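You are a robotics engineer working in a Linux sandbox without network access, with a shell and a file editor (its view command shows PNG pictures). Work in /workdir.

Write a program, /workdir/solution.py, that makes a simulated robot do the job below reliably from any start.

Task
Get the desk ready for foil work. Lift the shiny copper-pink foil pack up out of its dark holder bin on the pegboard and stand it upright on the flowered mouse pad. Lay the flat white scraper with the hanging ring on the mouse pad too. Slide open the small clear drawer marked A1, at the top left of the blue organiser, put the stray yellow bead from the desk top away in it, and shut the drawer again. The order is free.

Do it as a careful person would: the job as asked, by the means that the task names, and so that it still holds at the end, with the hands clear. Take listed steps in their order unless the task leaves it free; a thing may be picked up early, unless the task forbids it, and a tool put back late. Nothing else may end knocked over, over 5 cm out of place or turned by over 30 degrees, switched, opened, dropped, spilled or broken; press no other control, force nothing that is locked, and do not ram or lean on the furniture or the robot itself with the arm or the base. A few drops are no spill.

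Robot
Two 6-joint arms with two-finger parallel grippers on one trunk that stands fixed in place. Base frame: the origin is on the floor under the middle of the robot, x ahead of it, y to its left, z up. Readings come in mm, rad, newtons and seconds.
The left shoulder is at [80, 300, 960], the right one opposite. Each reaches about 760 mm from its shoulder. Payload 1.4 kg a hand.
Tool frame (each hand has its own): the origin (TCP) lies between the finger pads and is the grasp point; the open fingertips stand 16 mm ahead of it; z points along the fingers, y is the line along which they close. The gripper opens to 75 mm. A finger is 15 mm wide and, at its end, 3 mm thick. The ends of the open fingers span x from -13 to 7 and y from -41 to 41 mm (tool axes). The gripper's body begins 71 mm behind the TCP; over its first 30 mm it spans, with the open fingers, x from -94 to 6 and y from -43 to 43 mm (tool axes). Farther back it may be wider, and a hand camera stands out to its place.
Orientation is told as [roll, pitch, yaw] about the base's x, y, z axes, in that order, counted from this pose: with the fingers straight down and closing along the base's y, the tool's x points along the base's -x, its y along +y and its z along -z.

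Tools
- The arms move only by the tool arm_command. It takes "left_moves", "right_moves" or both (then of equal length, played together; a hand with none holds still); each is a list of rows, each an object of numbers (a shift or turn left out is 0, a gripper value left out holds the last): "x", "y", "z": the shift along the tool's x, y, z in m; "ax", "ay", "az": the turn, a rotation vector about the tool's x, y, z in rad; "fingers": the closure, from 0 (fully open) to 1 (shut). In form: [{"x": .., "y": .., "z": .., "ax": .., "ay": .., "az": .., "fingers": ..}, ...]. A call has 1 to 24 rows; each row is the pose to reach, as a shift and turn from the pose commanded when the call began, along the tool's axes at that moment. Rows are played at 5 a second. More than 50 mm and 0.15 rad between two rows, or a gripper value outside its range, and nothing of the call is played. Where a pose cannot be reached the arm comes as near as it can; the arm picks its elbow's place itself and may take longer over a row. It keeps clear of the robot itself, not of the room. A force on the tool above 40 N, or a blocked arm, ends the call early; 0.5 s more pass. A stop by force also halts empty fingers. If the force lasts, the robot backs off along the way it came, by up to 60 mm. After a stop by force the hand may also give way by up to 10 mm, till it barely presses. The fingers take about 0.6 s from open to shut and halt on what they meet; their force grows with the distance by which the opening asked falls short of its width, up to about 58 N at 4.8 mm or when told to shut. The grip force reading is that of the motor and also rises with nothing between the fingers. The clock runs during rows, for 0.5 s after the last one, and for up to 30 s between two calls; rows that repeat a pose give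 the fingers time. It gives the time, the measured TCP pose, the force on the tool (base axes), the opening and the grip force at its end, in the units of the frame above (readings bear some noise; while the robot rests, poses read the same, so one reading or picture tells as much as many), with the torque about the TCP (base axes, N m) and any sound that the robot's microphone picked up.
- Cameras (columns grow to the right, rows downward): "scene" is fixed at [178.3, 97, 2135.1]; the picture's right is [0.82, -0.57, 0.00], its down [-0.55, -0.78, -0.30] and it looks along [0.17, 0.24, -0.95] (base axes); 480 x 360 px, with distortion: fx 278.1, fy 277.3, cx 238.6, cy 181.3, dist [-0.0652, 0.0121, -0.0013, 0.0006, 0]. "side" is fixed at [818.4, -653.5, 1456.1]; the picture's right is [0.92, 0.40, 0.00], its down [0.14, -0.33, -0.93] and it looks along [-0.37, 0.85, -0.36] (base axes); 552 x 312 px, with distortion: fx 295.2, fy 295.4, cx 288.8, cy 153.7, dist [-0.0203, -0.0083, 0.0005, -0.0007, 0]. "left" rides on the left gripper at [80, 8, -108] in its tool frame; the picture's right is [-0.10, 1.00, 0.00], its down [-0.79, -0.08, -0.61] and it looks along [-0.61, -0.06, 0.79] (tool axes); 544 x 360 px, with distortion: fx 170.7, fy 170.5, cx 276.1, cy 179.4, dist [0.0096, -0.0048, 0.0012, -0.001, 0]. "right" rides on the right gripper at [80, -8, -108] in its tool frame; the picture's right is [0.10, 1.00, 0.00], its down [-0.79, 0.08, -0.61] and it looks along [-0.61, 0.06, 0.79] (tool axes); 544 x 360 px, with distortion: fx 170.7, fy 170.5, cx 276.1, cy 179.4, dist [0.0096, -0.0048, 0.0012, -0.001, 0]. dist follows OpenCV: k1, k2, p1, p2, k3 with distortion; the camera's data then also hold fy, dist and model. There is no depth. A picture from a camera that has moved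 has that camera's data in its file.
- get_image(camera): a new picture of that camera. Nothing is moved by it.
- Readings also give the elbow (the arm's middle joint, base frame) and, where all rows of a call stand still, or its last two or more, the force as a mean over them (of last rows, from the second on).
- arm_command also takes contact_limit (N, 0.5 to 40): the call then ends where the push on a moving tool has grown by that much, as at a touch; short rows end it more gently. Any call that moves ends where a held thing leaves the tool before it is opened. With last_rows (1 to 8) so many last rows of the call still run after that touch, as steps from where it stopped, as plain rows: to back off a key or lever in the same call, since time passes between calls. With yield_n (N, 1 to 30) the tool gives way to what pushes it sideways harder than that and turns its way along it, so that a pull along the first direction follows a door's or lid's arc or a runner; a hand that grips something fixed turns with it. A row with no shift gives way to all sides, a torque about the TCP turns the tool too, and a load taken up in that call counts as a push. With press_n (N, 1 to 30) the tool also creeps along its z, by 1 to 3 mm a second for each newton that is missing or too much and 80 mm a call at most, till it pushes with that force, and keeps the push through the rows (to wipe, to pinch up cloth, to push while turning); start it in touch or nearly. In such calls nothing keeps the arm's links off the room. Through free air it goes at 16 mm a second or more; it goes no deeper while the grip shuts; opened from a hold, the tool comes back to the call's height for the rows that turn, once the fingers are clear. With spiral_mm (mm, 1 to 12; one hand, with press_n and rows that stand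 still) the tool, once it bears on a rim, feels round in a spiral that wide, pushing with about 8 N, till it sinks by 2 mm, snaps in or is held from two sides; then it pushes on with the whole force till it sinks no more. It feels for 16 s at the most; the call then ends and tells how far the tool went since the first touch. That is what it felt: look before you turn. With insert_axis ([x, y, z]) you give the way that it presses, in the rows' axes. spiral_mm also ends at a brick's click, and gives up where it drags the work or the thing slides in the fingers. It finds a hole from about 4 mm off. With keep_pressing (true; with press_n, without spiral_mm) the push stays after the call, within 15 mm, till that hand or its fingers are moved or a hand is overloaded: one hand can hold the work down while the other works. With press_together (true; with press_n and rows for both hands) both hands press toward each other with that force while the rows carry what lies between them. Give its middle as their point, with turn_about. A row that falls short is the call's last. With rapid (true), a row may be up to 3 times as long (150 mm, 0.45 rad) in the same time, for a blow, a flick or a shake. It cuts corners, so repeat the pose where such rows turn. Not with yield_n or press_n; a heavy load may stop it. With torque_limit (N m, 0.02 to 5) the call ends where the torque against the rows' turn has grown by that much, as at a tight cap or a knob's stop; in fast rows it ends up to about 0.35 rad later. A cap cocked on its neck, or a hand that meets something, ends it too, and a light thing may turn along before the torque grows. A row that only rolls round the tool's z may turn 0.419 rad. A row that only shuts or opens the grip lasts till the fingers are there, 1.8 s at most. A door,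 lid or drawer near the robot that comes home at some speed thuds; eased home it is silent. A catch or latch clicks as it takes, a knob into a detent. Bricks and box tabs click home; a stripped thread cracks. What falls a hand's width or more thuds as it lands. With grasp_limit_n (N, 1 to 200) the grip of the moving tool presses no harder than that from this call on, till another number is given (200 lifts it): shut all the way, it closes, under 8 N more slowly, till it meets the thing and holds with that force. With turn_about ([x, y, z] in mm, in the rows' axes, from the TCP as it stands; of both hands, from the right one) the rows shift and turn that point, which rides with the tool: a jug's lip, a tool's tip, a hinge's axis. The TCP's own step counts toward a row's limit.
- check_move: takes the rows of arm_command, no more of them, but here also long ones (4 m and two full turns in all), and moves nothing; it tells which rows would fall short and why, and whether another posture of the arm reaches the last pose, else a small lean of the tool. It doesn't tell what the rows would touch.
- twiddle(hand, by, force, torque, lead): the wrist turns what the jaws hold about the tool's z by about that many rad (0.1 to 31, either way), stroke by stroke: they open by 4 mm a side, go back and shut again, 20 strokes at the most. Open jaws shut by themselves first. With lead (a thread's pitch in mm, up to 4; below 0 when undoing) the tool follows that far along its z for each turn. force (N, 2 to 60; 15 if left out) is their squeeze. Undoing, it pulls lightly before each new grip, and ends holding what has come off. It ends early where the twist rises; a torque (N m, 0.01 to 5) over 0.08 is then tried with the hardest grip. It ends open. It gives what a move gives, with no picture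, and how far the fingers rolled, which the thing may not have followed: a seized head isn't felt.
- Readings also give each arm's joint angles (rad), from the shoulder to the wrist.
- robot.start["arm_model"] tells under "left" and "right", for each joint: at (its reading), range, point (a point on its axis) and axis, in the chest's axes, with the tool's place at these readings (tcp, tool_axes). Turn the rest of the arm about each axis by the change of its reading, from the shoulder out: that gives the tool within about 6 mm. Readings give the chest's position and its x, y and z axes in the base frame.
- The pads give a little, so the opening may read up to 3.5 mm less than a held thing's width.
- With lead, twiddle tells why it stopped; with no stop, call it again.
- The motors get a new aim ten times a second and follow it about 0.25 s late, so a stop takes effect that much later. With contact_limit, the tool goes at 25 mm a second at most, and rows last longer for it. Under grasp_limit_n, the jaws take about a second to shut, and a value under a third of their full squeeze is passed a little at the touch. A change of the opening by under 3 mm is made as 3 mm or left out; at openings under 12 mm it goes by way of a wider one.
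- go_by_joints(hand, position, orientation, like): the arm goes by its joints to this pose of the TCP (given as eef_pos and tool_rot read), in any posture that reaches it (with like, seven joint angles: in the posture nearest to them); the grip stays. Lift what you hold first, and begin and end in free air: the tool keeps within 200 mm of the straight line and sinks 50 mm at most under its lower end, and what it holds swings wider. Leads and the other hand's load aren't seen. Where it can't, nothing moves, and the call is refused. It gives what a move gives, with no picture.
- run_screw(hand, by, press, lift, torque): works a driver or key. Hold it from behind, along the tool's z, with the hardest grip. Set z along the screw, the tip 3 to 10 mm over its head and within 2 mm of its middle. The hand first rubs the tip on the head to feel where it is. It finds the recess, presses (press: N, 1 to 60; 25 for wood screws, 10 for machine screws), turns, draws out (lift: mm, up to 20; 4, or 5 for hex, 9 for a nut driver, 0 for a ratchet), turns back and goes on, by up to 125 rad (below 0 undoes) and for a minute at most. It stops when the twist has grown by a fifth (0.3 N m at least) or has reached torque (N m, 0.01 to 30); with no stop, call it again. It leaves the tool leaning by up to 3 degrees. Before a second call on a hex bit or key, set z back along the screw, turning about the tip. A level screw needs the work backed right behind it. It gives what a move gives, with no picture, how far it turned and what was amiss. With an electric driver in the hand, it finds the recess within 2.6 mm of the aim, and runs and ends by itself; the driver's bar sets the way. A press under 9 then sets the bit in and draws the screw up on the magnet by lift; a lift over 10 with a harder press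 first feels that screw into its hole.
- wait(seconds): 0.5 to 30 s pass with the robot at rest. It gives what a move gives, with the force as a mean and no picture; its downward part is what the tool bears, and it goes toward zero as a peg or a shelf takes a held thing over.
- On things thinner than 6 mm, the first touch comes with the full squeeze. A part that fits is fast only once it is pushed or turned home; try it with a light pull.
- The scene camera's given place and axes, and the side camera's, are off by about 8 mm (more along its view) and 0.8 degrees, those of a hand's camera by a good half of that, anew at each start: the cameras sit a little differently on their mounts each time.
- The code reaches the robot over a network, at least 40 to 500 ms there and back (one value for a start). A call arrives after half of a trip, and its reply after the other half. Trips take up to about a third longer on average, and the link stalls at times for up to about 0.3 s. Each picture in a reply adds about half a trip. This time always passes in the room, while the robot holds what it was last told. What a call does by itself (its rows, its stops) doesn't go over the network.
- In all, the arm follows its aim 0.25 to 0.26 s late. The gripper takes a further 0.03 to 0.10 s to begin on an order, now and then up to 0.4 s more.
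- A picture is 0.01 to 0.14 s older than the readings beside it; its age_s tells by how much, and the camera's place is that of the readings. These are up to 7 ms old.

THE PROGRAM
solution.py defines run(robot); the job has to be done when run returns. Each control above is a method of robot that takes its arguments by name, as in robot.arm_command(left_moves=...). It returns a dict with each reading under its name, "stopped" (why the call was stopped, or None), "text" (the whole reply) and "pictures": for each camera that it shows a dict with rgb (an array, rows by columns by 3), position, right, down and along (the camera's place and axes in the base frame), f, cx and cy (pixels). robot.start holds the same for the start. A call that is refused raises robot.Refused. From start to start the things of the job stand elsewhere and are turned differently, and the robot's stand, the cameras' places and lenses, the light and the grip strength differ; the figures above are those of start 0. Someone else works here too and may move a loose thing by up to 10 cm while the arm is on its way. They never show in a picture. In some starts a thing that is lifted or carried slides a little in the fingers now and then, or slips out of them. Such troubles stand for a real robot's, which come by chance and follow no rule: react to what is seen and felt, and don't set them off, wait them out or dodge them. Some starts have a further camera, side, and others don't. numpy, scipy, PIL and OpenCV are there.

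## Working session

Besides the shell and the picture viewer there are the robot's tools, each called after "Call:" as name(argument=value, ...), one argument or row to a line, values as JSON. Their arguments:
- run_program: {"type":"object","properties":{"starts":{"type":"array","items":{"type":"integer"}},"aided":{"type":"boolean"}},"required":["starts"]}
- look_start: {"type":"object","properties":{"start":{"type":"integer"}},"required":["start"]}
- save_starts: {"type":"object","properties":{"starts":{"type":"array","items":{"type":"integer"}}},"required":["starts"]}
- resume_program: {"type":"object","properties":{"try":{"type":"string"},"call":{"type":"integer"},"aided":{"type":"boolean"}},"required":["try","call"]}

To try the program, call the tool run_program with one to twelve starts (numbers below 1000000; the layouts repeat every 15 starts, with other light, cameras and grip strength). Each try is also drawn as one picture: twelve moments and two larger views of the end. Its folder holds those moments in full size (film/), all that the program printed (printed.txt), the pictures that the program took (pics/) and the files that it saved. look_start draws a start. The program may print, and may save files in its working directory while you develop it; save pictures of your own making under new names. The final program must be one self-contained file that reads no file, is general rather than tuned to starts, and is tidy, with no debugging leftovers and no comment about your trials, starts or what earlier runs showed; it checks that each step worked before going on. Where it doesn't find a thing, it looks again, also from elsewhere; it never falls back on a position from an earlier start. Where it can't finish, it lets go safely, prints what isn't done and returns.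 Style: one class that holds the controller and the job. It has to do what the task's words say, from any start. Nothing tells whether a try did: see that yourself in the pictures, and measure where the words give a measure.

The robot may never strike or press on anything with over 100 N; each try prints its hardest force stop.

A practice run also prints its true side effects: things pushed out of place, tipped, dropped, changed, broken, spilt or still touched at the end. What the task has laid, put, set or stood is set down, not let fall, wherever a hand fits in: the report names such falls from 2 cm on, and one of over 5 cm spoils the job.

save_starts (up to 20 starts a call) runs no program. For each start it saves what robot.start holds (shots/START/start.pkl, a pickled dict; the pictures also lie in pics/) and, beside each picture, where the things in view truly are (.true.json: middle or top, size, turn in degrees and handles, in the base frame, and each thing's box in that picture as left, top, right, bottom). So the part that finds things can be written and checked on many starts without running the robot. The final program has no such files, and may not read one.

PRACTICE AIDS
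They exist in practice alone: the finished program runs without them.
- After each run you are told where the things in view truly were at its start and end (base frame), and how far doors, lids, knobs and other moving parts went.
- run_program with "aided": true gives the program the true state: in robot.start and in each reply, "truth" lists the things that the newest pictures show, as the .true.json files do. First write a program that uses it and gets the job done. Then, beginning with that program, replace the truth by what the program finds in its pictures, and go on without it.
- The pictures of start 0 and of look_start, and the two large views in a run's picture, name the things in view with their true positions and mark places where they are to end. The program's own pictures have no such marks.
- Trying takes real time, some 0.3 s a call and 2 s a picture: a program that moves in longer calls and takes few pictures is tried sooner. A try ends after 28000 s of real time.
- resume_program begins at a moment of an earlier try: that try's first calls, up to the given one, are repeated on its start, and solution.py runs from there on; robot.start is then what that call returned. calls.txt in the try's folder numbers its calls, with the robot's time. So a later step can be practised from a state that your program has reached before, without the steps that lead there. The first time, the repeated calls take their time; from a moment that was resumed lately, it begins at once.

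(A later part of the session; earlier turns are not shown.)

Call:
run_program(
  starts=[0,3,7,11,5,8],
  aided=true,
)

```text
start 0: the program ran to its end; ended at 132 s after 101 calls; force stops 0; side effects: none; picture: runs/027_start0/film.png
truly, at the start (base frame, mm): foil flake pack middle [391.0, 658.0, 1244.0], turned -45.0 degrees; mouse pad middle [480.0, -21.0, 736.0], turned -152.0 degrees; scraper middle [432.0, 220.0, 739.0], turned -45.0 degrees; bead organiser drawer middle [660.0, 283.0, 907.0], slid to 0.0 (shut 0.0, open 101.0); chunky bead middle [354.0, 99.0, 743.0], turned -147.0 degrees; bead organiser top row first drawer top [661.0, 284.0, 897.0], turned -61.0 degrees; two-way radio middle [555.0, 453.0, 872.0], turned -49.0 degrees; two-way radio volume knob middle [515.0, 499.0, 883.0], turned to 0.0 degrees (shut 0.0, open 120.0); two-way radio middle [604.0, 396.0, 872.0], turned -49.0 degrees; two-way radio middle [506.0, 509.0, 872.0], turned -49.0 degrees; two-way radio talk button middle [488.0, 530.0, 837.0], slid to -0.0 (shut 0.0, open 3.0); hand cream tube middle [624.0, 260.0, 1000.0], turned -61.0 degrees; radio charger middle [530.0, 481.0, 757.0], turned -49.0 degrees; two-way radio volume knob middle [465.0, 556.0, 883.0], turned to 0.0 degrees (shut 0.0, open 120.0); bead organiser drawer middle [660.0, 283.0, 858.0], slid to 0.0 (shut 0.0, open 101.0); bead organiser drawer middle [660.0, 283.0, 809.0], slid to 0.0 (shut 0.0, open 101.0)
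truly, at the end (base frame, mm): foil flake pack middle [467.0, -56.0, 803.0], turned -132.0 degrees; mouse pad middle [480.0, -21.0, 736.0], turned -152.0 degrees; scraper middle [432.0, 220.0, 739.0], turned -45.0 degrees; bead organiser drawer middle [660.0, 283.0, 907.0], slid to 0.0 (shut 0.0, open 101.0); chunky bead middle [354.0, 99.0, 743.0], turned -147.0 degrees; bead organiser top row first drawer top [661.0, 284.0, 897.0], turned -61.0 degrees; spray glue can middle [686.0, -325.0, 870.0], turned -45.0 degrees; hand cream tube middle [624.0, 260.0, 1000.0], turned -61.0 degrees; two-way radio volume knob middle [563.0, 443.0, 883.0], turned to 0.0 degrees (shut 0.0, open 120.0); two-way radio volume knob middle [515.0, 499.0, 883.0], turned to 0.0 degrees (shut 0.0, open 120.0); two-way radio volume knob middle [612.0, 386.0, 883.0], turned to 0.0 degrees (shut 0.0, open 120.0); two-way radio talk button middle [536.0, 474.0, 837.0], slid to -0.0 (shut 0.0, open 3.0); sealed snap tub middle [732.0, -400.0, 834.0], turned -48.0 degrees; two-way radio talk button middle [585.0, 417.0, 837.0], slid to -0.0 (shut 0.0, open 3.0); two-way radio middle [555.0, 453.0, 872.0], turned -49.0 degrees; two-way radio volume knob middle [465.0, 556.0, 883.0], turned to 0.0 degrees (shut 0.0, open 120.0)
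truly, parts that move: bead organiser drawer slides from 0 (shut) to 101 (open) mm: 0 at the start, 0 to 0 on the way, 0 at the end; two-way radio volume knob turns from 0 (shut) to 120 (open) degrees: 0 at the start, 0 to 0 on the way, 0 at the end; two-way radio talk button slides from 0 (shut) to 3 (open) mm: -0 at the start, -0 to -0 on the way, -0 at the end; two-way radio volume knob turns from 0 (shut) to 120 (open) degrees: 0 at the start, 0 to 0 on the way, 0 at the end; two-way radio volume knob turns from 0 (shut) to 120 (open) degrees: 0 at the start, 0 to 0 on the way, 0 at the end; two-way radio volume knob turns from 0 (shut) to 120 (open) degrees: 0 at the start, 0 to 0 on the way, 0 at the end; vinyl plotter go button slides from 0 (shut) to 3 (open) mm: -0 at the start, -0 to -0 on the way, -0 at the end; two-way radio volume knob turns from 0 (shut) to 120 (open) degrees: 0 at the start, 0 to 0 on the way, 0 at the end
dropped [ 373.6  639.8 1295.7]
stand_pack: the pack slipped out of the fingers
bin 45 True
[([467.0, -56.0, 803.0], 0)]

start 3: the program ran to its end; ended at 321 s after 269 calls; force stops 0; side effects: foil pack tipped; picture: runs/027_start3/film.png
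truly, at the start (base frame, mm): foil flake pack middle [391.0, 588.0, 1244.0], turned -45.0 degrees; mouse pad middle [447.0, -127.0, 736.0], turned -131.0 degrees; scraper middle [432.0, 150.0, 739.0], turned -45.0 degrees; bead organiser drawer middle [660.0, 212.0, 907.0], slid to 0.0 (shut 0.0, open 101.0); chunky bead middle [412.0, 45.0, 743.0], turned -148.0 degrees; bead organiser top row first drawer top [661.0, 213.0, 897.0], turned -61.0 degrees; two-way radio volume knob middle [563.0, 372.0, 883.0], turned to 0.0 degrees (shut 0.0, open 120.0); two-way radio middle [506.0, 438.0, 872.0], turned -49.0 degrees; two-way radio talk button middle [488.0, 459.0, 837.0], slid to -0.0 (shut 0.0, open 3.0); two-way radio middle [555.0, 382.0, 872.0], turned -49.0 degrees; two-way radio volume knob middle [465.0, 485.0, 883.0], turned to 0.0 degrees (shut 0.0, open 120.0); two-way radio talk button middle [585.0, 347.0, 837.0], slid to -0.0 (shut 0.0, open 3.0); two-way radio middle [457.0, 495.0, 872.0], turned -49.0 degrees; radio charger middle [530.0, 410.0, 757.0], turned -49.0 degrees; two-way radio middle [604.0, 326.0, 872.0], turned -49.0 degrees; two-way radio talk button middle [438.0, 516.0, 837.0], slid to -0.0 (shut 0.0, open 3.0)
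truly, at the end (base frame, mm): foil flake pack middle [331.0, 175.0, 747.0], turned 65.0 degrees; mouse pad middle [447.0, -127.0, 736.0], turned -131.0 degrees; scraper middle [432.0, 150.0, 739.0], turned -45.0 degrees; bead organiser drawer middle [660.0, 212.0, 907.0], slid to 0.0 (shut 0.0, open 101.0); chunky bead middle [412.0, 45.0, 743.0], turned -148.0 degrees; bead organiser top row first drawer top [661.0, 213.0, 897.0], turned -61.0 degrees; two-way radio volume knob middle [515.0, 428.0, 883.0], turned to 0.0 degrees (shut 0.0, open 120.0); spray glue can middle [686.0, -396.0, 870.0], turned -45.0 degrees; two-way radio volume knob middle [563.0, 372.0, 883.0], turned to 0.0 degrees (shut 0.0, open 120.0); two-way radio volume knob middle [465.0, 485.0, 883.0], turned to 0.0 degrees (shut 0.0, open 120.0); two-way radio talk button middle [536.0, 403.0, 837.0], slid to -0.0 (shut 0.0, open 3.0); two-way radio talk button middle [488.0, 459.0, 837.0], slid to -0.0 (shut 0.0, open 3.0); two-way radio middle [506.0, 438.0, 872.0], turned -49.0 degrees; hand cream tube middle [624.0, 189.0, 1000.0], turned -61.0 degrees; two-way radio middle [555.0, 382.0, 872.0], turned -49.0 degrees; two-way radio talk button middle [585.0, 347.0, 837.0], slid to -0.0 (shut 0.0, open 3.0)
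truly, parts that move: bead organiser drawer slides from 0 (shut) to 101 (open) mm: 0 at the start, 0 to 0 on the way, 0 at the end; two-way radio volume knob turns from 0 (shut) to 120 (open) degrees: 0 at the start, 0 to 0 on the way, 0 at the end; two-way radio talk button slides from 0 (shut) to 3 (open) mm: -0 at the start, -0 to -0 on the way, -0 at the end; two-way radio volume knob turns from 0 (shut) to 120 (open) degrees: 0 at the start, 0 to 0 on the way, 0 at the end; two-way radio volume knob turns from 0 (shut) to 120 (open) degrees: 0 at the start, 0 to 0 on the way, 0 at the end; vinyl plotter go button slides from 0 (shut) to 3 (open) mm: -0 at the start, -0 to -0 on the way, -0 at the end; two-way radio volume knob turns from 0 (shut) to 120 (open) degrees: 0 at the start, 0 to 0 on the way, 0 at the end; vinyl plotter load button slides from 0 (shut) to 3 (open) mm: -0 at the start, -0 to -0 on the way, -0 at the end
dropped [407.    3.2 966.1]
stand_pack: the pack slipped out of the fingers
stand_pack: the foil pack isn't where it was seen
stand_pack: the foil pack isn't where it was seen
stand_pack: the foil pack isn't where it was seen
stand_pack: the foil pack isn't where it was seen
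low 960 False
[([331.0, 175.0, 747.0], 90)]

start 7: the program ran to its end; ended at 172 s after 113 calls; force stops 0; side effects: foil pack tipped; foil pack was dropped, not set down; foil flake pack was let fall 11 cm into its place; picture: runs/027_start7/film.png
truly, at the start (base frame, mm): foil flake pack middle [356.0, 694.0, 1244.0], turned -45.0 degrees; mouse pad middle [521.0, -5.0, 736.0], turned -40.0 degrees; scraper middle [397.0, 256.0, 739.0], turned -45.0 degrees; bead organiser drawer middle [625.0, 318.0, 907.0], slid to 0.0 (shut 0.0, open 101.0); chunky bead middle [306.0, 15.0, 743.0], turned -50.0 degrees; two-way radio volume knob middle [528.0, 478.0, 883.0], turned to 0.0 degrees (shut 0.0, open 120.0); hand cream tube middle [589.0, 295.0, 1000.0], turned -61.0 degrees; two-way radio middle [568.0, 432.0, 872.0], turned -49.0 degrees; bead organiser drawer middle [625.0, 318.0, 858.0], slid to 0.0 (shut 0.0, open 101.0); two-way radio middle [519.0, 488.0, 872.0], turned -49.0 degrees; two-way radio talk button middle [501.0, 509.0, 837.0], slid to -0.0 (shut 0.0, open 3.0); bead organiser drawer middle [625.0, 318.0, 809.0], slid to 0.0 (shut 0.0, open 101.0); two-way radio volume knob middle [479.0, 534.0, 883.0], turned to 0.0 degrees (shut 0.0, open 120.0); spray glue can middle [651.0, -290.0, 870.0], turned -45.0 degrees; bead organiser drawer middle [625.0, 318.0, 760.0], slid to 0.0 (shut 0.0, open 101.0); two-way radio middle [471.0, 544.0, 872.0], turned -49.0 degrees
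truly, at the end (base frame, mm): foil flake pack middle [563.0, 133.0, 767.0], turned 50.0 degrees; mouse pad middle [521.0, -5.0, 736.0], turned -40.0 degrees; scraper middle [397.0, 256.0, 739.0], turned -45.0 degrees; bead organiser drawer middle [625.0, 318.0, 907.0], slid to 0.0 (shut 0.0, open 101.0); chunky bead middle [306.0, 15.0, 743.0], turned -50.0 degrees; spray glue can middle [651.0, -290.0, 870.0], turned -45.0 degrees; hand cream tube middle [589.0, 295.0, 1000.0], turned -61.0 degrees; sealed snap tub middle [697.0, -364.0, 834.0], turned -48.0 degrees; sealed snap tub middle [697.0, -364.0, 768.0], turned -43.0 degrees; two-way radio volume knob middle [528.0, 478.0, 883.0], turned to 0.0 degrees (shut 0.0, open 120.0); two-way radio volume knob middle [577.0, 422.0, 883.0], turned to 0.0 degrees (shut 0.0, open 120.0); bead organiser drawer middle [625.0, 318.0, 858.0], slid to 0.0 (shut 0.0, open 101.0); two-way radio talk button middle [550.0, 453.0, 837.0], slid to -0.0 (shut 0.0, open 3.0); two-way radio volume knob middle [479.0, 534.0, 883.0], turned to 0.0 degrees (shut 0.0, open 120.0); hand gel bottle middle [657.0, 168.0, 1003.0], turned -45.0 degrees; two-way radio talk button middle [501.0, 509.0, 837.0], slid to -0.0 (shut 0.0, open 3.0)
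truly, parts that move: bead organiser drawer slides from 0 (shut) to 101 (open) mm: 0 at the start, 0 to 0 on the way, 0 at the end; two-way radio volume knob turns from 0 (shut) to 120 (open) degrees: 0 at the start, 0 to 0 on the way, 0 at the end; two-way radio talk button slides from 0 (shut) to 3 (open) mm: -0 at the start, -0 to -0 on the way, -0 at the end; two-way radio volume knob turns from 0 (shut) to 120 (open) degrees: 0 at the start, 0 to 0 on the way, 0 at the end; two-way radio volume knob turns from 0 (shut) to 120 (open) degrees: 0 at the start, 0 to 0 on the way, 0 at the end; two-way radio volume knob turns from 0 (shut) to 120 (open) degrees: 0 at the start, 0 to 0 on the way, 0 at the end; pliers moving handle turns from 0 (shut) to 35 (open) degrees: -0 at the start, -0 to -0 on the way, -0 at the end
dropped [532.3   5.6 918.2]
stand_pack: the pack slipped out of the fingers
stand_pack: there is no room to grasp
stand_pack: there is no room to grasp
stand_pack: there is no room to grasp
stand_pack: there is no room to grasp
low 920 False
[([563.0, 133.0, 767.0], 92)]

start 11: the program ran to its end; ended at 370 s after 254 calls; force stops 0; side effects: foil pack tipped; foil pack was dropped, not set down; foil flake pack was let fall 19 cm into its place; picture: runs/027_start11/film.png
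truly, at the start (base frame, mm): foil flake pack middle [356.0, 623.0, 1244.0], turned -45.0 degrees; mouse pad middle [494.0, -151.0, 736.0], turned 65.0 degrees; scraper middle [397.0, 185.0, 739.0], turned -45.0 degrees; bead organiser drawer middle [625.0, 248.0, 907.0], slid to 0.0 (shut 0.0, open 101.0); chunky bead middle [301.0, -45.0, 743.0], turned -176.0 degrees; two-way radio middle [519.0, 418.0, 872.0], turned -49.0 degrees; two-way radio volume knob middle [479.0, 464.0, 883.0], turned to 0.0 degrees (shut 0.0, open 120.0); two-way radio middle [568.0, 361.0, 872.0], turned -49.0 degrees; two-way radio middle [471.0, 473.0, 872.0], turned -49.0 degrees; two-way radio talk button middle [452.0, 495.0, 837.0], slid to -0.0 (shut 0.0, open 3.0); radio charger middle [495.0, 445.0, 757.0], turned -49.0 degrees; two-way radio volume knob middle [430.0, 520.0, 883.0], turned to 0.0 degrees (shut 0.0, open 120.0); bead organiser drawer middle [625.0, 248.0, 858.0], slid to 0.0 (shut 0.0, open 101.0); hand cream tube middle [589.0, 225.0, 1000.0], turned -61.0 degrees; two-way radio middle [421.0, 530.0, 872.0], turned -49.0 degrees; bead organiser drawer middle [625.0, 248.0, 809.0], slid to 0.0 (shut 0.0, open 101.0)
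truly, at the end (base frame, mm): foil flake pack middle [494.0, 152.0, 747.0], turned -32.0 degrees; mouse pad middle [494.0, -151.0, 736.0], turned 65.0 degrees; scraper middle [397.0, 185.0, 739.0], turned -45.0 degrees; bead organiser drawer middle [625.0, 248.0, 907.0], slid to 0.0 (shut 0.0, open 101.0); chunky bead middle [301.0, -45.0, 743.0], turned -176.0 degrees; spray glue can middle [651.0, -361.0, 870.0], turned -45.0 degrees; hand cream tube middle [589.0, 225.0, 1000.0], turned -61.0 degrees; two-way radio volume knob middle [528.0, 408.0, 883.0], turned to 0.0 degrees (shut 0.0, open 120.0); two-way radio volume knob middle [479.0, 464.0, 883.0], turned to 0.0 degrees (shut 0.0, open 120.0); two-way radio talk button middle [501.0, 439.0, 837.0], slid to -0.0 (shut 0.0, open 3.0); two-way radio talk button middle [550.0, 382.0, 837.0], slid to -0.0 (shut 0.0, open 3.0); two-way radio volume knob middle [430.0, 520.0, 883.0], turned to 0.0 degrees (shut 0.0, open 120.0); two-way radio middle [519.0, 418.0, 872.0], turned -49.0 degrees; two-way radio talk button middle [452.0, 495.0, 837.0], slid to -0.0 (shut 0.0, open 3.0); sealed snap tub middle [697.0, -435.0, 834.0], turned -48.0 degrees; two-way radio middle [471.0, 473.0, 872.0], turned -49.0 degrees
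truly, parts that move: bead organiser drawer slides from 0 (shut) to 101 (open) mm: 0 at the start, 0 to 0 on the way, 0 at the end; two-way radio volume knob turns from 0 (shut) to 120 (open) degrees: 0 at the start, 0 to 0 on the way, 0 at the end; two-way radio talk button slides from 0 (shut) to 3 (open) mm: -0 at the start, -0 to -0 on the way, -0 at the end; two-way radio volume knob turns from 0 (shut) to 120 (open) degrees: 0 at the start, 0 to 0 on the way, 0 at the end; two-way radio volume knob turns from 0 (shut) to 120 (open) degrees: 0 at the start, 0 to 0 on the way, 0 at the end; two-way radio volume knob turns from 0 (shut) to 120 (open) degrees: 0 at the start, 0 to 0 on the way, 0 at the end; two-way radio volume knob turns from 0 (shut) to 120 (open) degrees: 0 at the start, 0 to 0 on the way, 0 at the end
dropped [415.9  38.3 991.6]
stand_pack: the pack slipped out of the fingers
stand_pack: the foil pack isn't where it was seen
stand_pack: the foil pack isn't where it was seen
stand_pack: the foil pack isn't where it was seen
stand_pack: the foil pack isn't where it was seen
low 1000 False
[([494.0, 152.0, 747.0], 90)]

start 5: the program ran to its end; ended at 155 s after 116 calls; force stops 0; side effects: foil pack tipped; foil pack was dropped, not set down; foil flake pack was let fall 14 cm into its place; picture: runs/027_start5/film.png
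truly, at the start (base frame, mm): foil flake pack middle [462.0, 658.0, 1244.0], turned -45.0 degrees; mouse pad middle [608.0, -133.0, 736.0], turned 124.0 degrees; scraper middle [503.0, 220.0, 739.0], turned -45.0 degrees; bead organiser drawer middle [731.0, 283.0, 907.0], slid to 0.0 (shut 0.0, open 101.0); chunky bead middle [461.0, 52.0, 743.0], turned -146.0 degrees; bead organiser top row first drawer top [732.0, 284.0, 897.0], turned -61.0 degrees; two-way radio volume knob middle [585.0, 499.0, 883.0], turned to 0.0 degrees (shut 0.0, open 120.0); two-way radio middle [625.0, 453.0, 872.0], turned -49.0 degrees; two-way radio middle [577.0, 509.0, 872.0], turned -49.0 degrees; two-way radio talk button middle [558.0, 530.0, 837.0], slid to -0.0 (shut 0.0, open 3.0); two-way radio volume knob middle [536.0, 556.0, 883.0], turned to 0.0 degrees (shut 0.0, open 120.0); two-way radio middle [675.0, 396.0, 872.0], turned -49.0 degrees; radio charger middle [601.0, 481.0, 757.0], turned -49.0 degrees; two-way radio middle [528.0, 565.0, 872.0], turned -49.0 degrees; two-way radio talk button middle [509.0, 586.0, 837.0], slid to -0.0 (shut 0.0, open 3.0); hand cream tube middle [695.0, 260.0, 1000.0], turned -61.0 degrees
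truly, at the end (base frame, mm): foil flake pack middle [720.0, 19.0, 747.0], turned -9.0 degrees; mouse pad middle [608.0, -133.0, 736.0], turned 124.0 degrees; scraper middle [503.0, 220.0, 739.0], turned -45.0 degrees; bead organiser drawer middle [731.0, 283.0, 907.0], slid to 0.0 (shut 0.0, open 101.0); chunky bead middle [461.0, 52.0, 743.0], turned -146.0 degrees; bead organiser top row first drawer top [732.0, 284.0, 897.0], turned -61.0 degrees; spray glue can middle [757.0, -325.0, 870.0], turned -45.0 degrees; hand cream tube middle [695.0, 260.0, 1000.0], turned -61.0 degrees; two-way radio volume knob middle [585.0, 499.0, 883.0], turned to 0.0 degrees (shut 0.0, open 120.0); two-way radio volume knob middle [634.0, 443.0, 883.0], turned to 0.0 degrees (shut 0.0, open 120.0); two-way radio volume knob middle [536.0, 556.0, 883.0], turned to 0.0 degrees (shut 0.0, open 120.0); two-way radio talk button middle [607.0, 474.0, 837.0], slid to -0.0 (shut 0.0, open 3.0); two-way radio talk button middle [558.0, 530.0, 837.0], slid to -0.0 (shut 0.0, open 3.0); sealed snap tub middle [803.0, -400.0, 834.0], turned -48.0 degrees; two-way radio middle [577.0, 509.0, 872.0], turned -49.0 degrees; two-way radio middle [625.0, 453.0, 872.0], turned -49.0 degrees
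truly, parts that move: bead organiser drawer slides from 0 (shut) to 101 (open) mm: 0 at the start, 0 to 0 on the way, 0 at the end; two-way radio volume knob turns from 0 (shut) to 120 (open) degrees: 0 at the start, 0 to 0 on the way, 0 at the end; two-way radio talk button slides from 0 (shut) to 3 (open) mm: -0 at the start, -0 to -0 on the way, -0 at the end; two-way radio volume knob turns from 0 (shut) to 120 (open) degrees: 0 at the start, 0 to 0 on the way, 0 at the end; vinyl plotter go button slides from 0 (shut) to 3 (open) mm: -0 at the start, -0 to -0 on the way, -0 at the end; two-way radio volume knob turns from 0 (shut) to 120 (open) degrees: 0 at the start, 0 to 0 on the way, 0 at the end; vinyl plotter load button slides from 0 (shut) to 3 (open) mm: -0 at the start, -0 to -0 on the way, -0 at the end; two-way radio volume knob turns from 0 (shut) to 120 (open) degrees: 0 at the start, 0 to 0 on the way, 0 at the end
dropped [582.9 -80.2 939.3]
stand_pack: the pack slipped out of the fingers
stand_pack: there is no room to grasp
stand_pack: there is no room to grasp
stand_pack: there is no room to grasp
stand_pack: there is no room to grasp
low 940 False
[([720.0, 19.0, 747.0], 90)]

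start 8: the program ran to its end; ended at 162 s after 106 calls; force stops 4, the hardest at 41 N; side effects: foil pack was dropped, not set down; foil flake pack was let fall 5 cm into its place; picture: runs/027_start8/film.png
truly, at the start (base frame, mm): foil flake pack middle [320.0, 658.0, 1244.0], turned -45.0 degrees; mouse pad middle [460.0, -26.0, 736.0], turned 154.0 degrees; scraper middle [362.0, 220.0, 739.0], turned -45.0 degrees; bead organiser drawer middle [589.0, 283.0, 907.0], slid to 0.0 (shut 0.0, open 101.0); chunky bead middle [249.0, 71.0, 743.0], turned 7.0 degrees; spray glue can middle [615.0, -325.0, 870.0], turned -45.0 degrees; two-way radio volume knob middle [444.0, 499.0, 883.0], turned to 0.0 degrees (shut 0.0, open 120.0); two-way radio middle [484.0, 453.0, 872.0], turned -49.0 degrees; two-way radio middle [533.0, 396.0, 872.0], turned -49.0 degrees; two-way radio middle [435.0, 509.0, 872.0], turned -49.0 degrees; two-way radio talk button middle [417.0, 530.0, 837.0], slid to -0.0 (shut 0.0, open 3.0); two-way radio volume knob middle [395.0, 556.0, 883.0], turned to 0.0 degrees (shut 0.0, open 120.0); radio charger middle [460.0, 481.0, 757.0], turned -49.0 degrees; hand cream tube middle [554.0, 260.0, 1000.0], turned -61.0 degrees; bead organiser drawer middle [589.0, 283.0, 858.0], slid to 0.0 (shut 0.0, open 101.0); sealed snap tub middle [661.0, -400.0, 834.0], turned -48.0 degrees
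truly, at the end (base frame, mm): foil flake pack middle [325.0, 661.0, 1245.0], turned -45.0 degrees; mouse pad middle [460.0, -26.0, 736.0], turned 154.0 degrees; scraper middle [362.0, 220.0, 739.0], turned -45.0 degrees; bead organiser drawer middle [589.0, 283.0, 907.0], slid to 0.0 (shut 0.0, open 101.0); chunky bead middle [249.0, 71.0, 743.0], turned 7.0 degrees; spray glue can middle [615.0, -325.0, 870.0], turned -45.0 degrees; hand cream tube middle [554.0, 260.0, 1000.0], turned -61.0 degrees; sealed snap tub middle [661.0, -400.0, 834.0], turned -48.0 degrees; two-way radio volume knob middle [492.0, 443.0, 883.0], turned to 0.0 degrees (shut 0.0, open 120.0); two-way radio volume knob middle [542.0, 386.0, 883.0], turned to 0.0 degrees (shut 0.0, open 120.0); sealed snap tub middle [661.0, -400.0, 768.0], turned -43.0 degrees; two-way radio talk button middle [515.0, 417.0, 837.0], slid to -0.0 (shut 0.0, open 3.0); bead organiser drawer middle [589.0, 283.0, 858.0], slid to 0.0 (shut 0.0, open 101.0); two-way radio volume knob middle [444.0, 499.0, 883.0], turned to 0.0 degrees (shut 0.0, open 120.0); two-way radio talk button middle [466.0, 474.0, 837.0], slid to -0.0 (shut 0.0, open 3.0); two-way radio middle [533.0, 396.0, 872.0], turned -49.0 degrees
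truly, parts that move: bead organiser drawer slides from 0 (shut) to 101 (open) mm: 0 at the start, 0 to 0 on the way, 0 at the end; two-way radio volume knob turns from 0 (shut) to 120 (open) degrees: 0 at the start, 0 to 0 on the way, 0 at the end; two-way radio talk button slides from 0 (shut) to 3 (open) mm: -0 at the start, -0 to -0 on the way, -0 at the end; two-way radio volume knob turns from 0 (shut) to 120 (open) degrees: 0 at the start, 0 to 0 on the way, 0 at the end; two-way radio volume knob turns from 0 (shut) to 120 (open) degrees: 0 at the start, 0 to 0 on the way, 0 at the end; two-way radio volume knob turns from 0 (shut) to 120 (open) degrees: 0 at the start, 0 to 0 on the way, 0 at the end; two-way radio volume knob turns from 0 (shut) to 120 (open) degrees: 0 at the start, 0 to 0 on the way, 0 at the end
dropped [ 300.1  637.4 1337.7]
stand_pack: the pack slipped out of the fingers
stand_pack: the arm was stopped on its way
stand_pack: the arm was stopped on its way
stand_pack: the arm was stopped on its way
stand_pack: the arm was stopped on its way
bin 70 False
[([325.0, 661.0, 1245.0], 18)]
```

```bash
cd /workdir/tools; for s in 3 8; do echo == $s; sed -n '/DROPPED/,$p' ../runs/027_start$s/trace.txt | cut -c1-175 | head -$((s==3?44:24)) | grep -v "search:1\|retreat"; done
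```

```text
== 3
DROPPED [407.    3.2 966.1]
TROUBLE stand_pack RuntimeError('the pack slipped out of the fingers') 
#61 by joints [370.7  26.1 991.9] [370.9, 26.2, 991.8] 78.8
#62 t80 stand_pack:1482 at [370.9  21.9 992.4] [-32.  70.] lag [ 0.2  0.1 -0.1] F [-0.1, 1.4, 0.6] w 74.8 0.1  
#84 t109 hover:1178<take_loose_pack:1445 at [388.7 -68.3 954.1] [-48.  25.] lag [-1.4  0.3  4.4] F [-4.8, 4.4, -1.3] w 74.8 0.0  
#87 t112 hover:1180<take_loose_pack:1445 at [320.3 -52.8 866.2] [-115.   15.] lag [ 3.6 -1.3  5.2] F [4.1, -2.8, 0.3] w 74.8 0.1  
#88 LOOK 22 hover:1181<take_loose_pack:1445
#91 t115 hover:1180<take_loose_pack:1445 at [326.8 -54.3 831.4] [-111.   16.] lag [-1.7 -2.   5.5] F [0.2, -0.6, 1.5] w 74.8 0.1  
#92 LOOK 23 hover:1181<take_loose_pack:1445
#95 t118 take_loose_pack:1448<stand_pack:1491 at [329.3 -52.6 811.7] [-111.   16.] lag [-1.5 -2.   5.7] F [1.8, -1.4, 1.9] w 74.8 0.1  
#96 t119 take_loose_pack:1449<stand_pack:1491 settle 1 err [-0.2 -0.3  1.9] lead [ 1.4  2.  -6.4] F [-0.4, 0.3, 2.0] w 74.8
#97 t122 take_loose_pack:1450<stand_pack:1491 at [330.6 -50.4 756.9] [-111.   15.] lag [-1.6 -2.   4.5] F [-1.6, 1.6, 1.6] w 74.8 0.1  
#98 t123 take_loose_pack:1451<stand_pack:1491 settle 1 err [-0.5  1.2  1.5] lead [ 2.   0.7 -4.9] F [-1.9, 2.6, 1.5] w 74.8
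#99 t125 grip:1209<take_loose_pack:1452 at [332.8 -50.7 752. ] [-111.   15.] lag [ 0.4 -2.1  4.4] F [-2.5, 2.6, 1.1] w 58.5 11.3  
#100 t129 take_loose_pack:1453<stand_pack:1491 at [330.6 -47.  891.5] [-110.   29.] lag [-0.2  3.4 -9.3] F [0.1, -1.5, -2.0] w 58.5 11.3  
#103 t132 set_down:1216<set_aside:1238 at [329.9 172.5 806.6] [-25.  14.] lag [ 0.2 -1.6  0.2] F [1.4, -0.7, -0.2] w 58.5 10.7  
#103 t132 set_down:1217<set_aside:1238 settle 0 err [ 0.2 -1.6  5.2] lead [-0.2  1.6 -0.2] F [1.4, -0.7, -0.2] w 58.5
#120 t152 set_down:1218<set_aside:1238 FEEL -4.1 err [-0.6  0.2 -4.1] lead [  3.   -0.4 -13.9] F [-6.0, 3.0, 17.0] gap/lead 49.0/3 40.3/3 30.1/2 24.5/2 20.1/2 17.6/3 14.5/2 11
#121 t153 ease_off:960<set_down:1220 at [329.4 174.6 747.7] [-25.  14.] lag [-2.8  0.6  3.4] F [-3.3, 1.1, 5.9] w 58.5 10.9  
#122 t155 release:973<set_down:1221 at [329.7 175.4 748.2] [-25.  14.] lag [-2.5  1.4  3.9] F [0.6, 0.1, 0.4] w 75.0 0.1  
#123 t159 back_away:1228<set_aside:1239 at [312.  184.2 848.4] [-25.  14.] lag [-2.   1.8 -3.3] F [-0.2, 0.3, -2.4] w 75.0 0.1  
#124 t160 hover:1178<take_loose_pack:1445 at [312.1 184.1 848.5] [-25.  14.] lag [-1.9  1.7 -3.2] F [-0.2, 0.4, -1.6] w 75.0 0.1  
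#127 t162 hover:1180<take_loose_pack:1445 at [366.6 154.5 830.9] [-25. -15.] lag [-1.  -2.3  3.9] F [-5.1, 2.6, 0.2] w 75.0 0.0  
#128 LOOK 24 hover:1181<take_loose_pack:1445
#131 t166 hover:1180<take_loose_pack:1445 at [325.9 181.6 904.2] [-27.  40.] lag [-0.7 -0.3 -1.9] F [3.8, -1.8, 1.4] w 75.0 0.0  
#132 LOOK 25 hover:1181<take_loose_pack:1445
== 8
DROPPED [ 300.1  637.4 1337.7]
TROUBLE stand_pack RuntimeError('the pack slipped out of the fingers') 
#57 by joints [ 265.7  596.8 1353.3] [266.1, 596.9, 1352.8] 67.8
#58 t69 stand_pack:1482 at [ 264.   602.1 1348.6] [45. 86.] lag [ 0.4  0.  -0.5] F [1.2, -0.1, 0.0] w 74.8 0.0  
#66 t86 take_shelved_pack:1410<stand_pack:1486 at [ 301.3  602.6 1218.3] [44. 67.] lag [0. 0. 0.] F [-1.9, -1.5, -3.0] w 74.8 0.1 STOP stopped in row 17 (left hand): the force
TROUBLE stand_pack RuntimeError('the arm was stopped on its way') 
#69 by joints [ 270.6  580.8 1256.4] [270.9, 580.7, 1256.4] 90.3
#70 t92 stand_pack:1482 at [ 268.5  585.  1252.1] [43. 72.] lag [ 0.3 -0.2  0. ] F [-0.6, 0.3, -0.8] w 74.8 0.1  
#77 t109 take_shelved_pack:1410<stand_pack:1486 at [ 325.5  667.1 1293.5] [41. 75.] lag [0. 0. 0.] F [-0.2, 1.5, 0.6] w 74.8 0.0 STOP stopped in row 21 (left hand): the force 
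TROUBLE stand_pack RuntimeError('the arm was stopped on its way') 
```

```bash
cd /workdir && ls && cat build.sh && wc -l src/*.py
```

```text
__pycache__
build.sh
exp
pics
runs
shots
solution.py
src
src_ctx3
start0
tools
v
#!/bin/bash
cd /workdir/src
if [ "$1" = final ]; then cat v_base.py v_org.py v_hand.py v_desk.py v_pack.py w_job.py | grep -v '^ *view\.q = ' > ../solution.py
else cat v_base.py v_org.py v_hand.py v_desk.py v_pack.py w_job.py z_dev.py > ../solution.py; fi
cd ..; python -m py_compile solution.py && wc -l solution.py
  106 src/v_base.py
  169 src/v_desk.py
  125 src/v_hand.py
  162 src/v_org.py
  186 src/v_pack.py
  798 src/w_job.py
   85 src/z_dev.py
 1631 total
```

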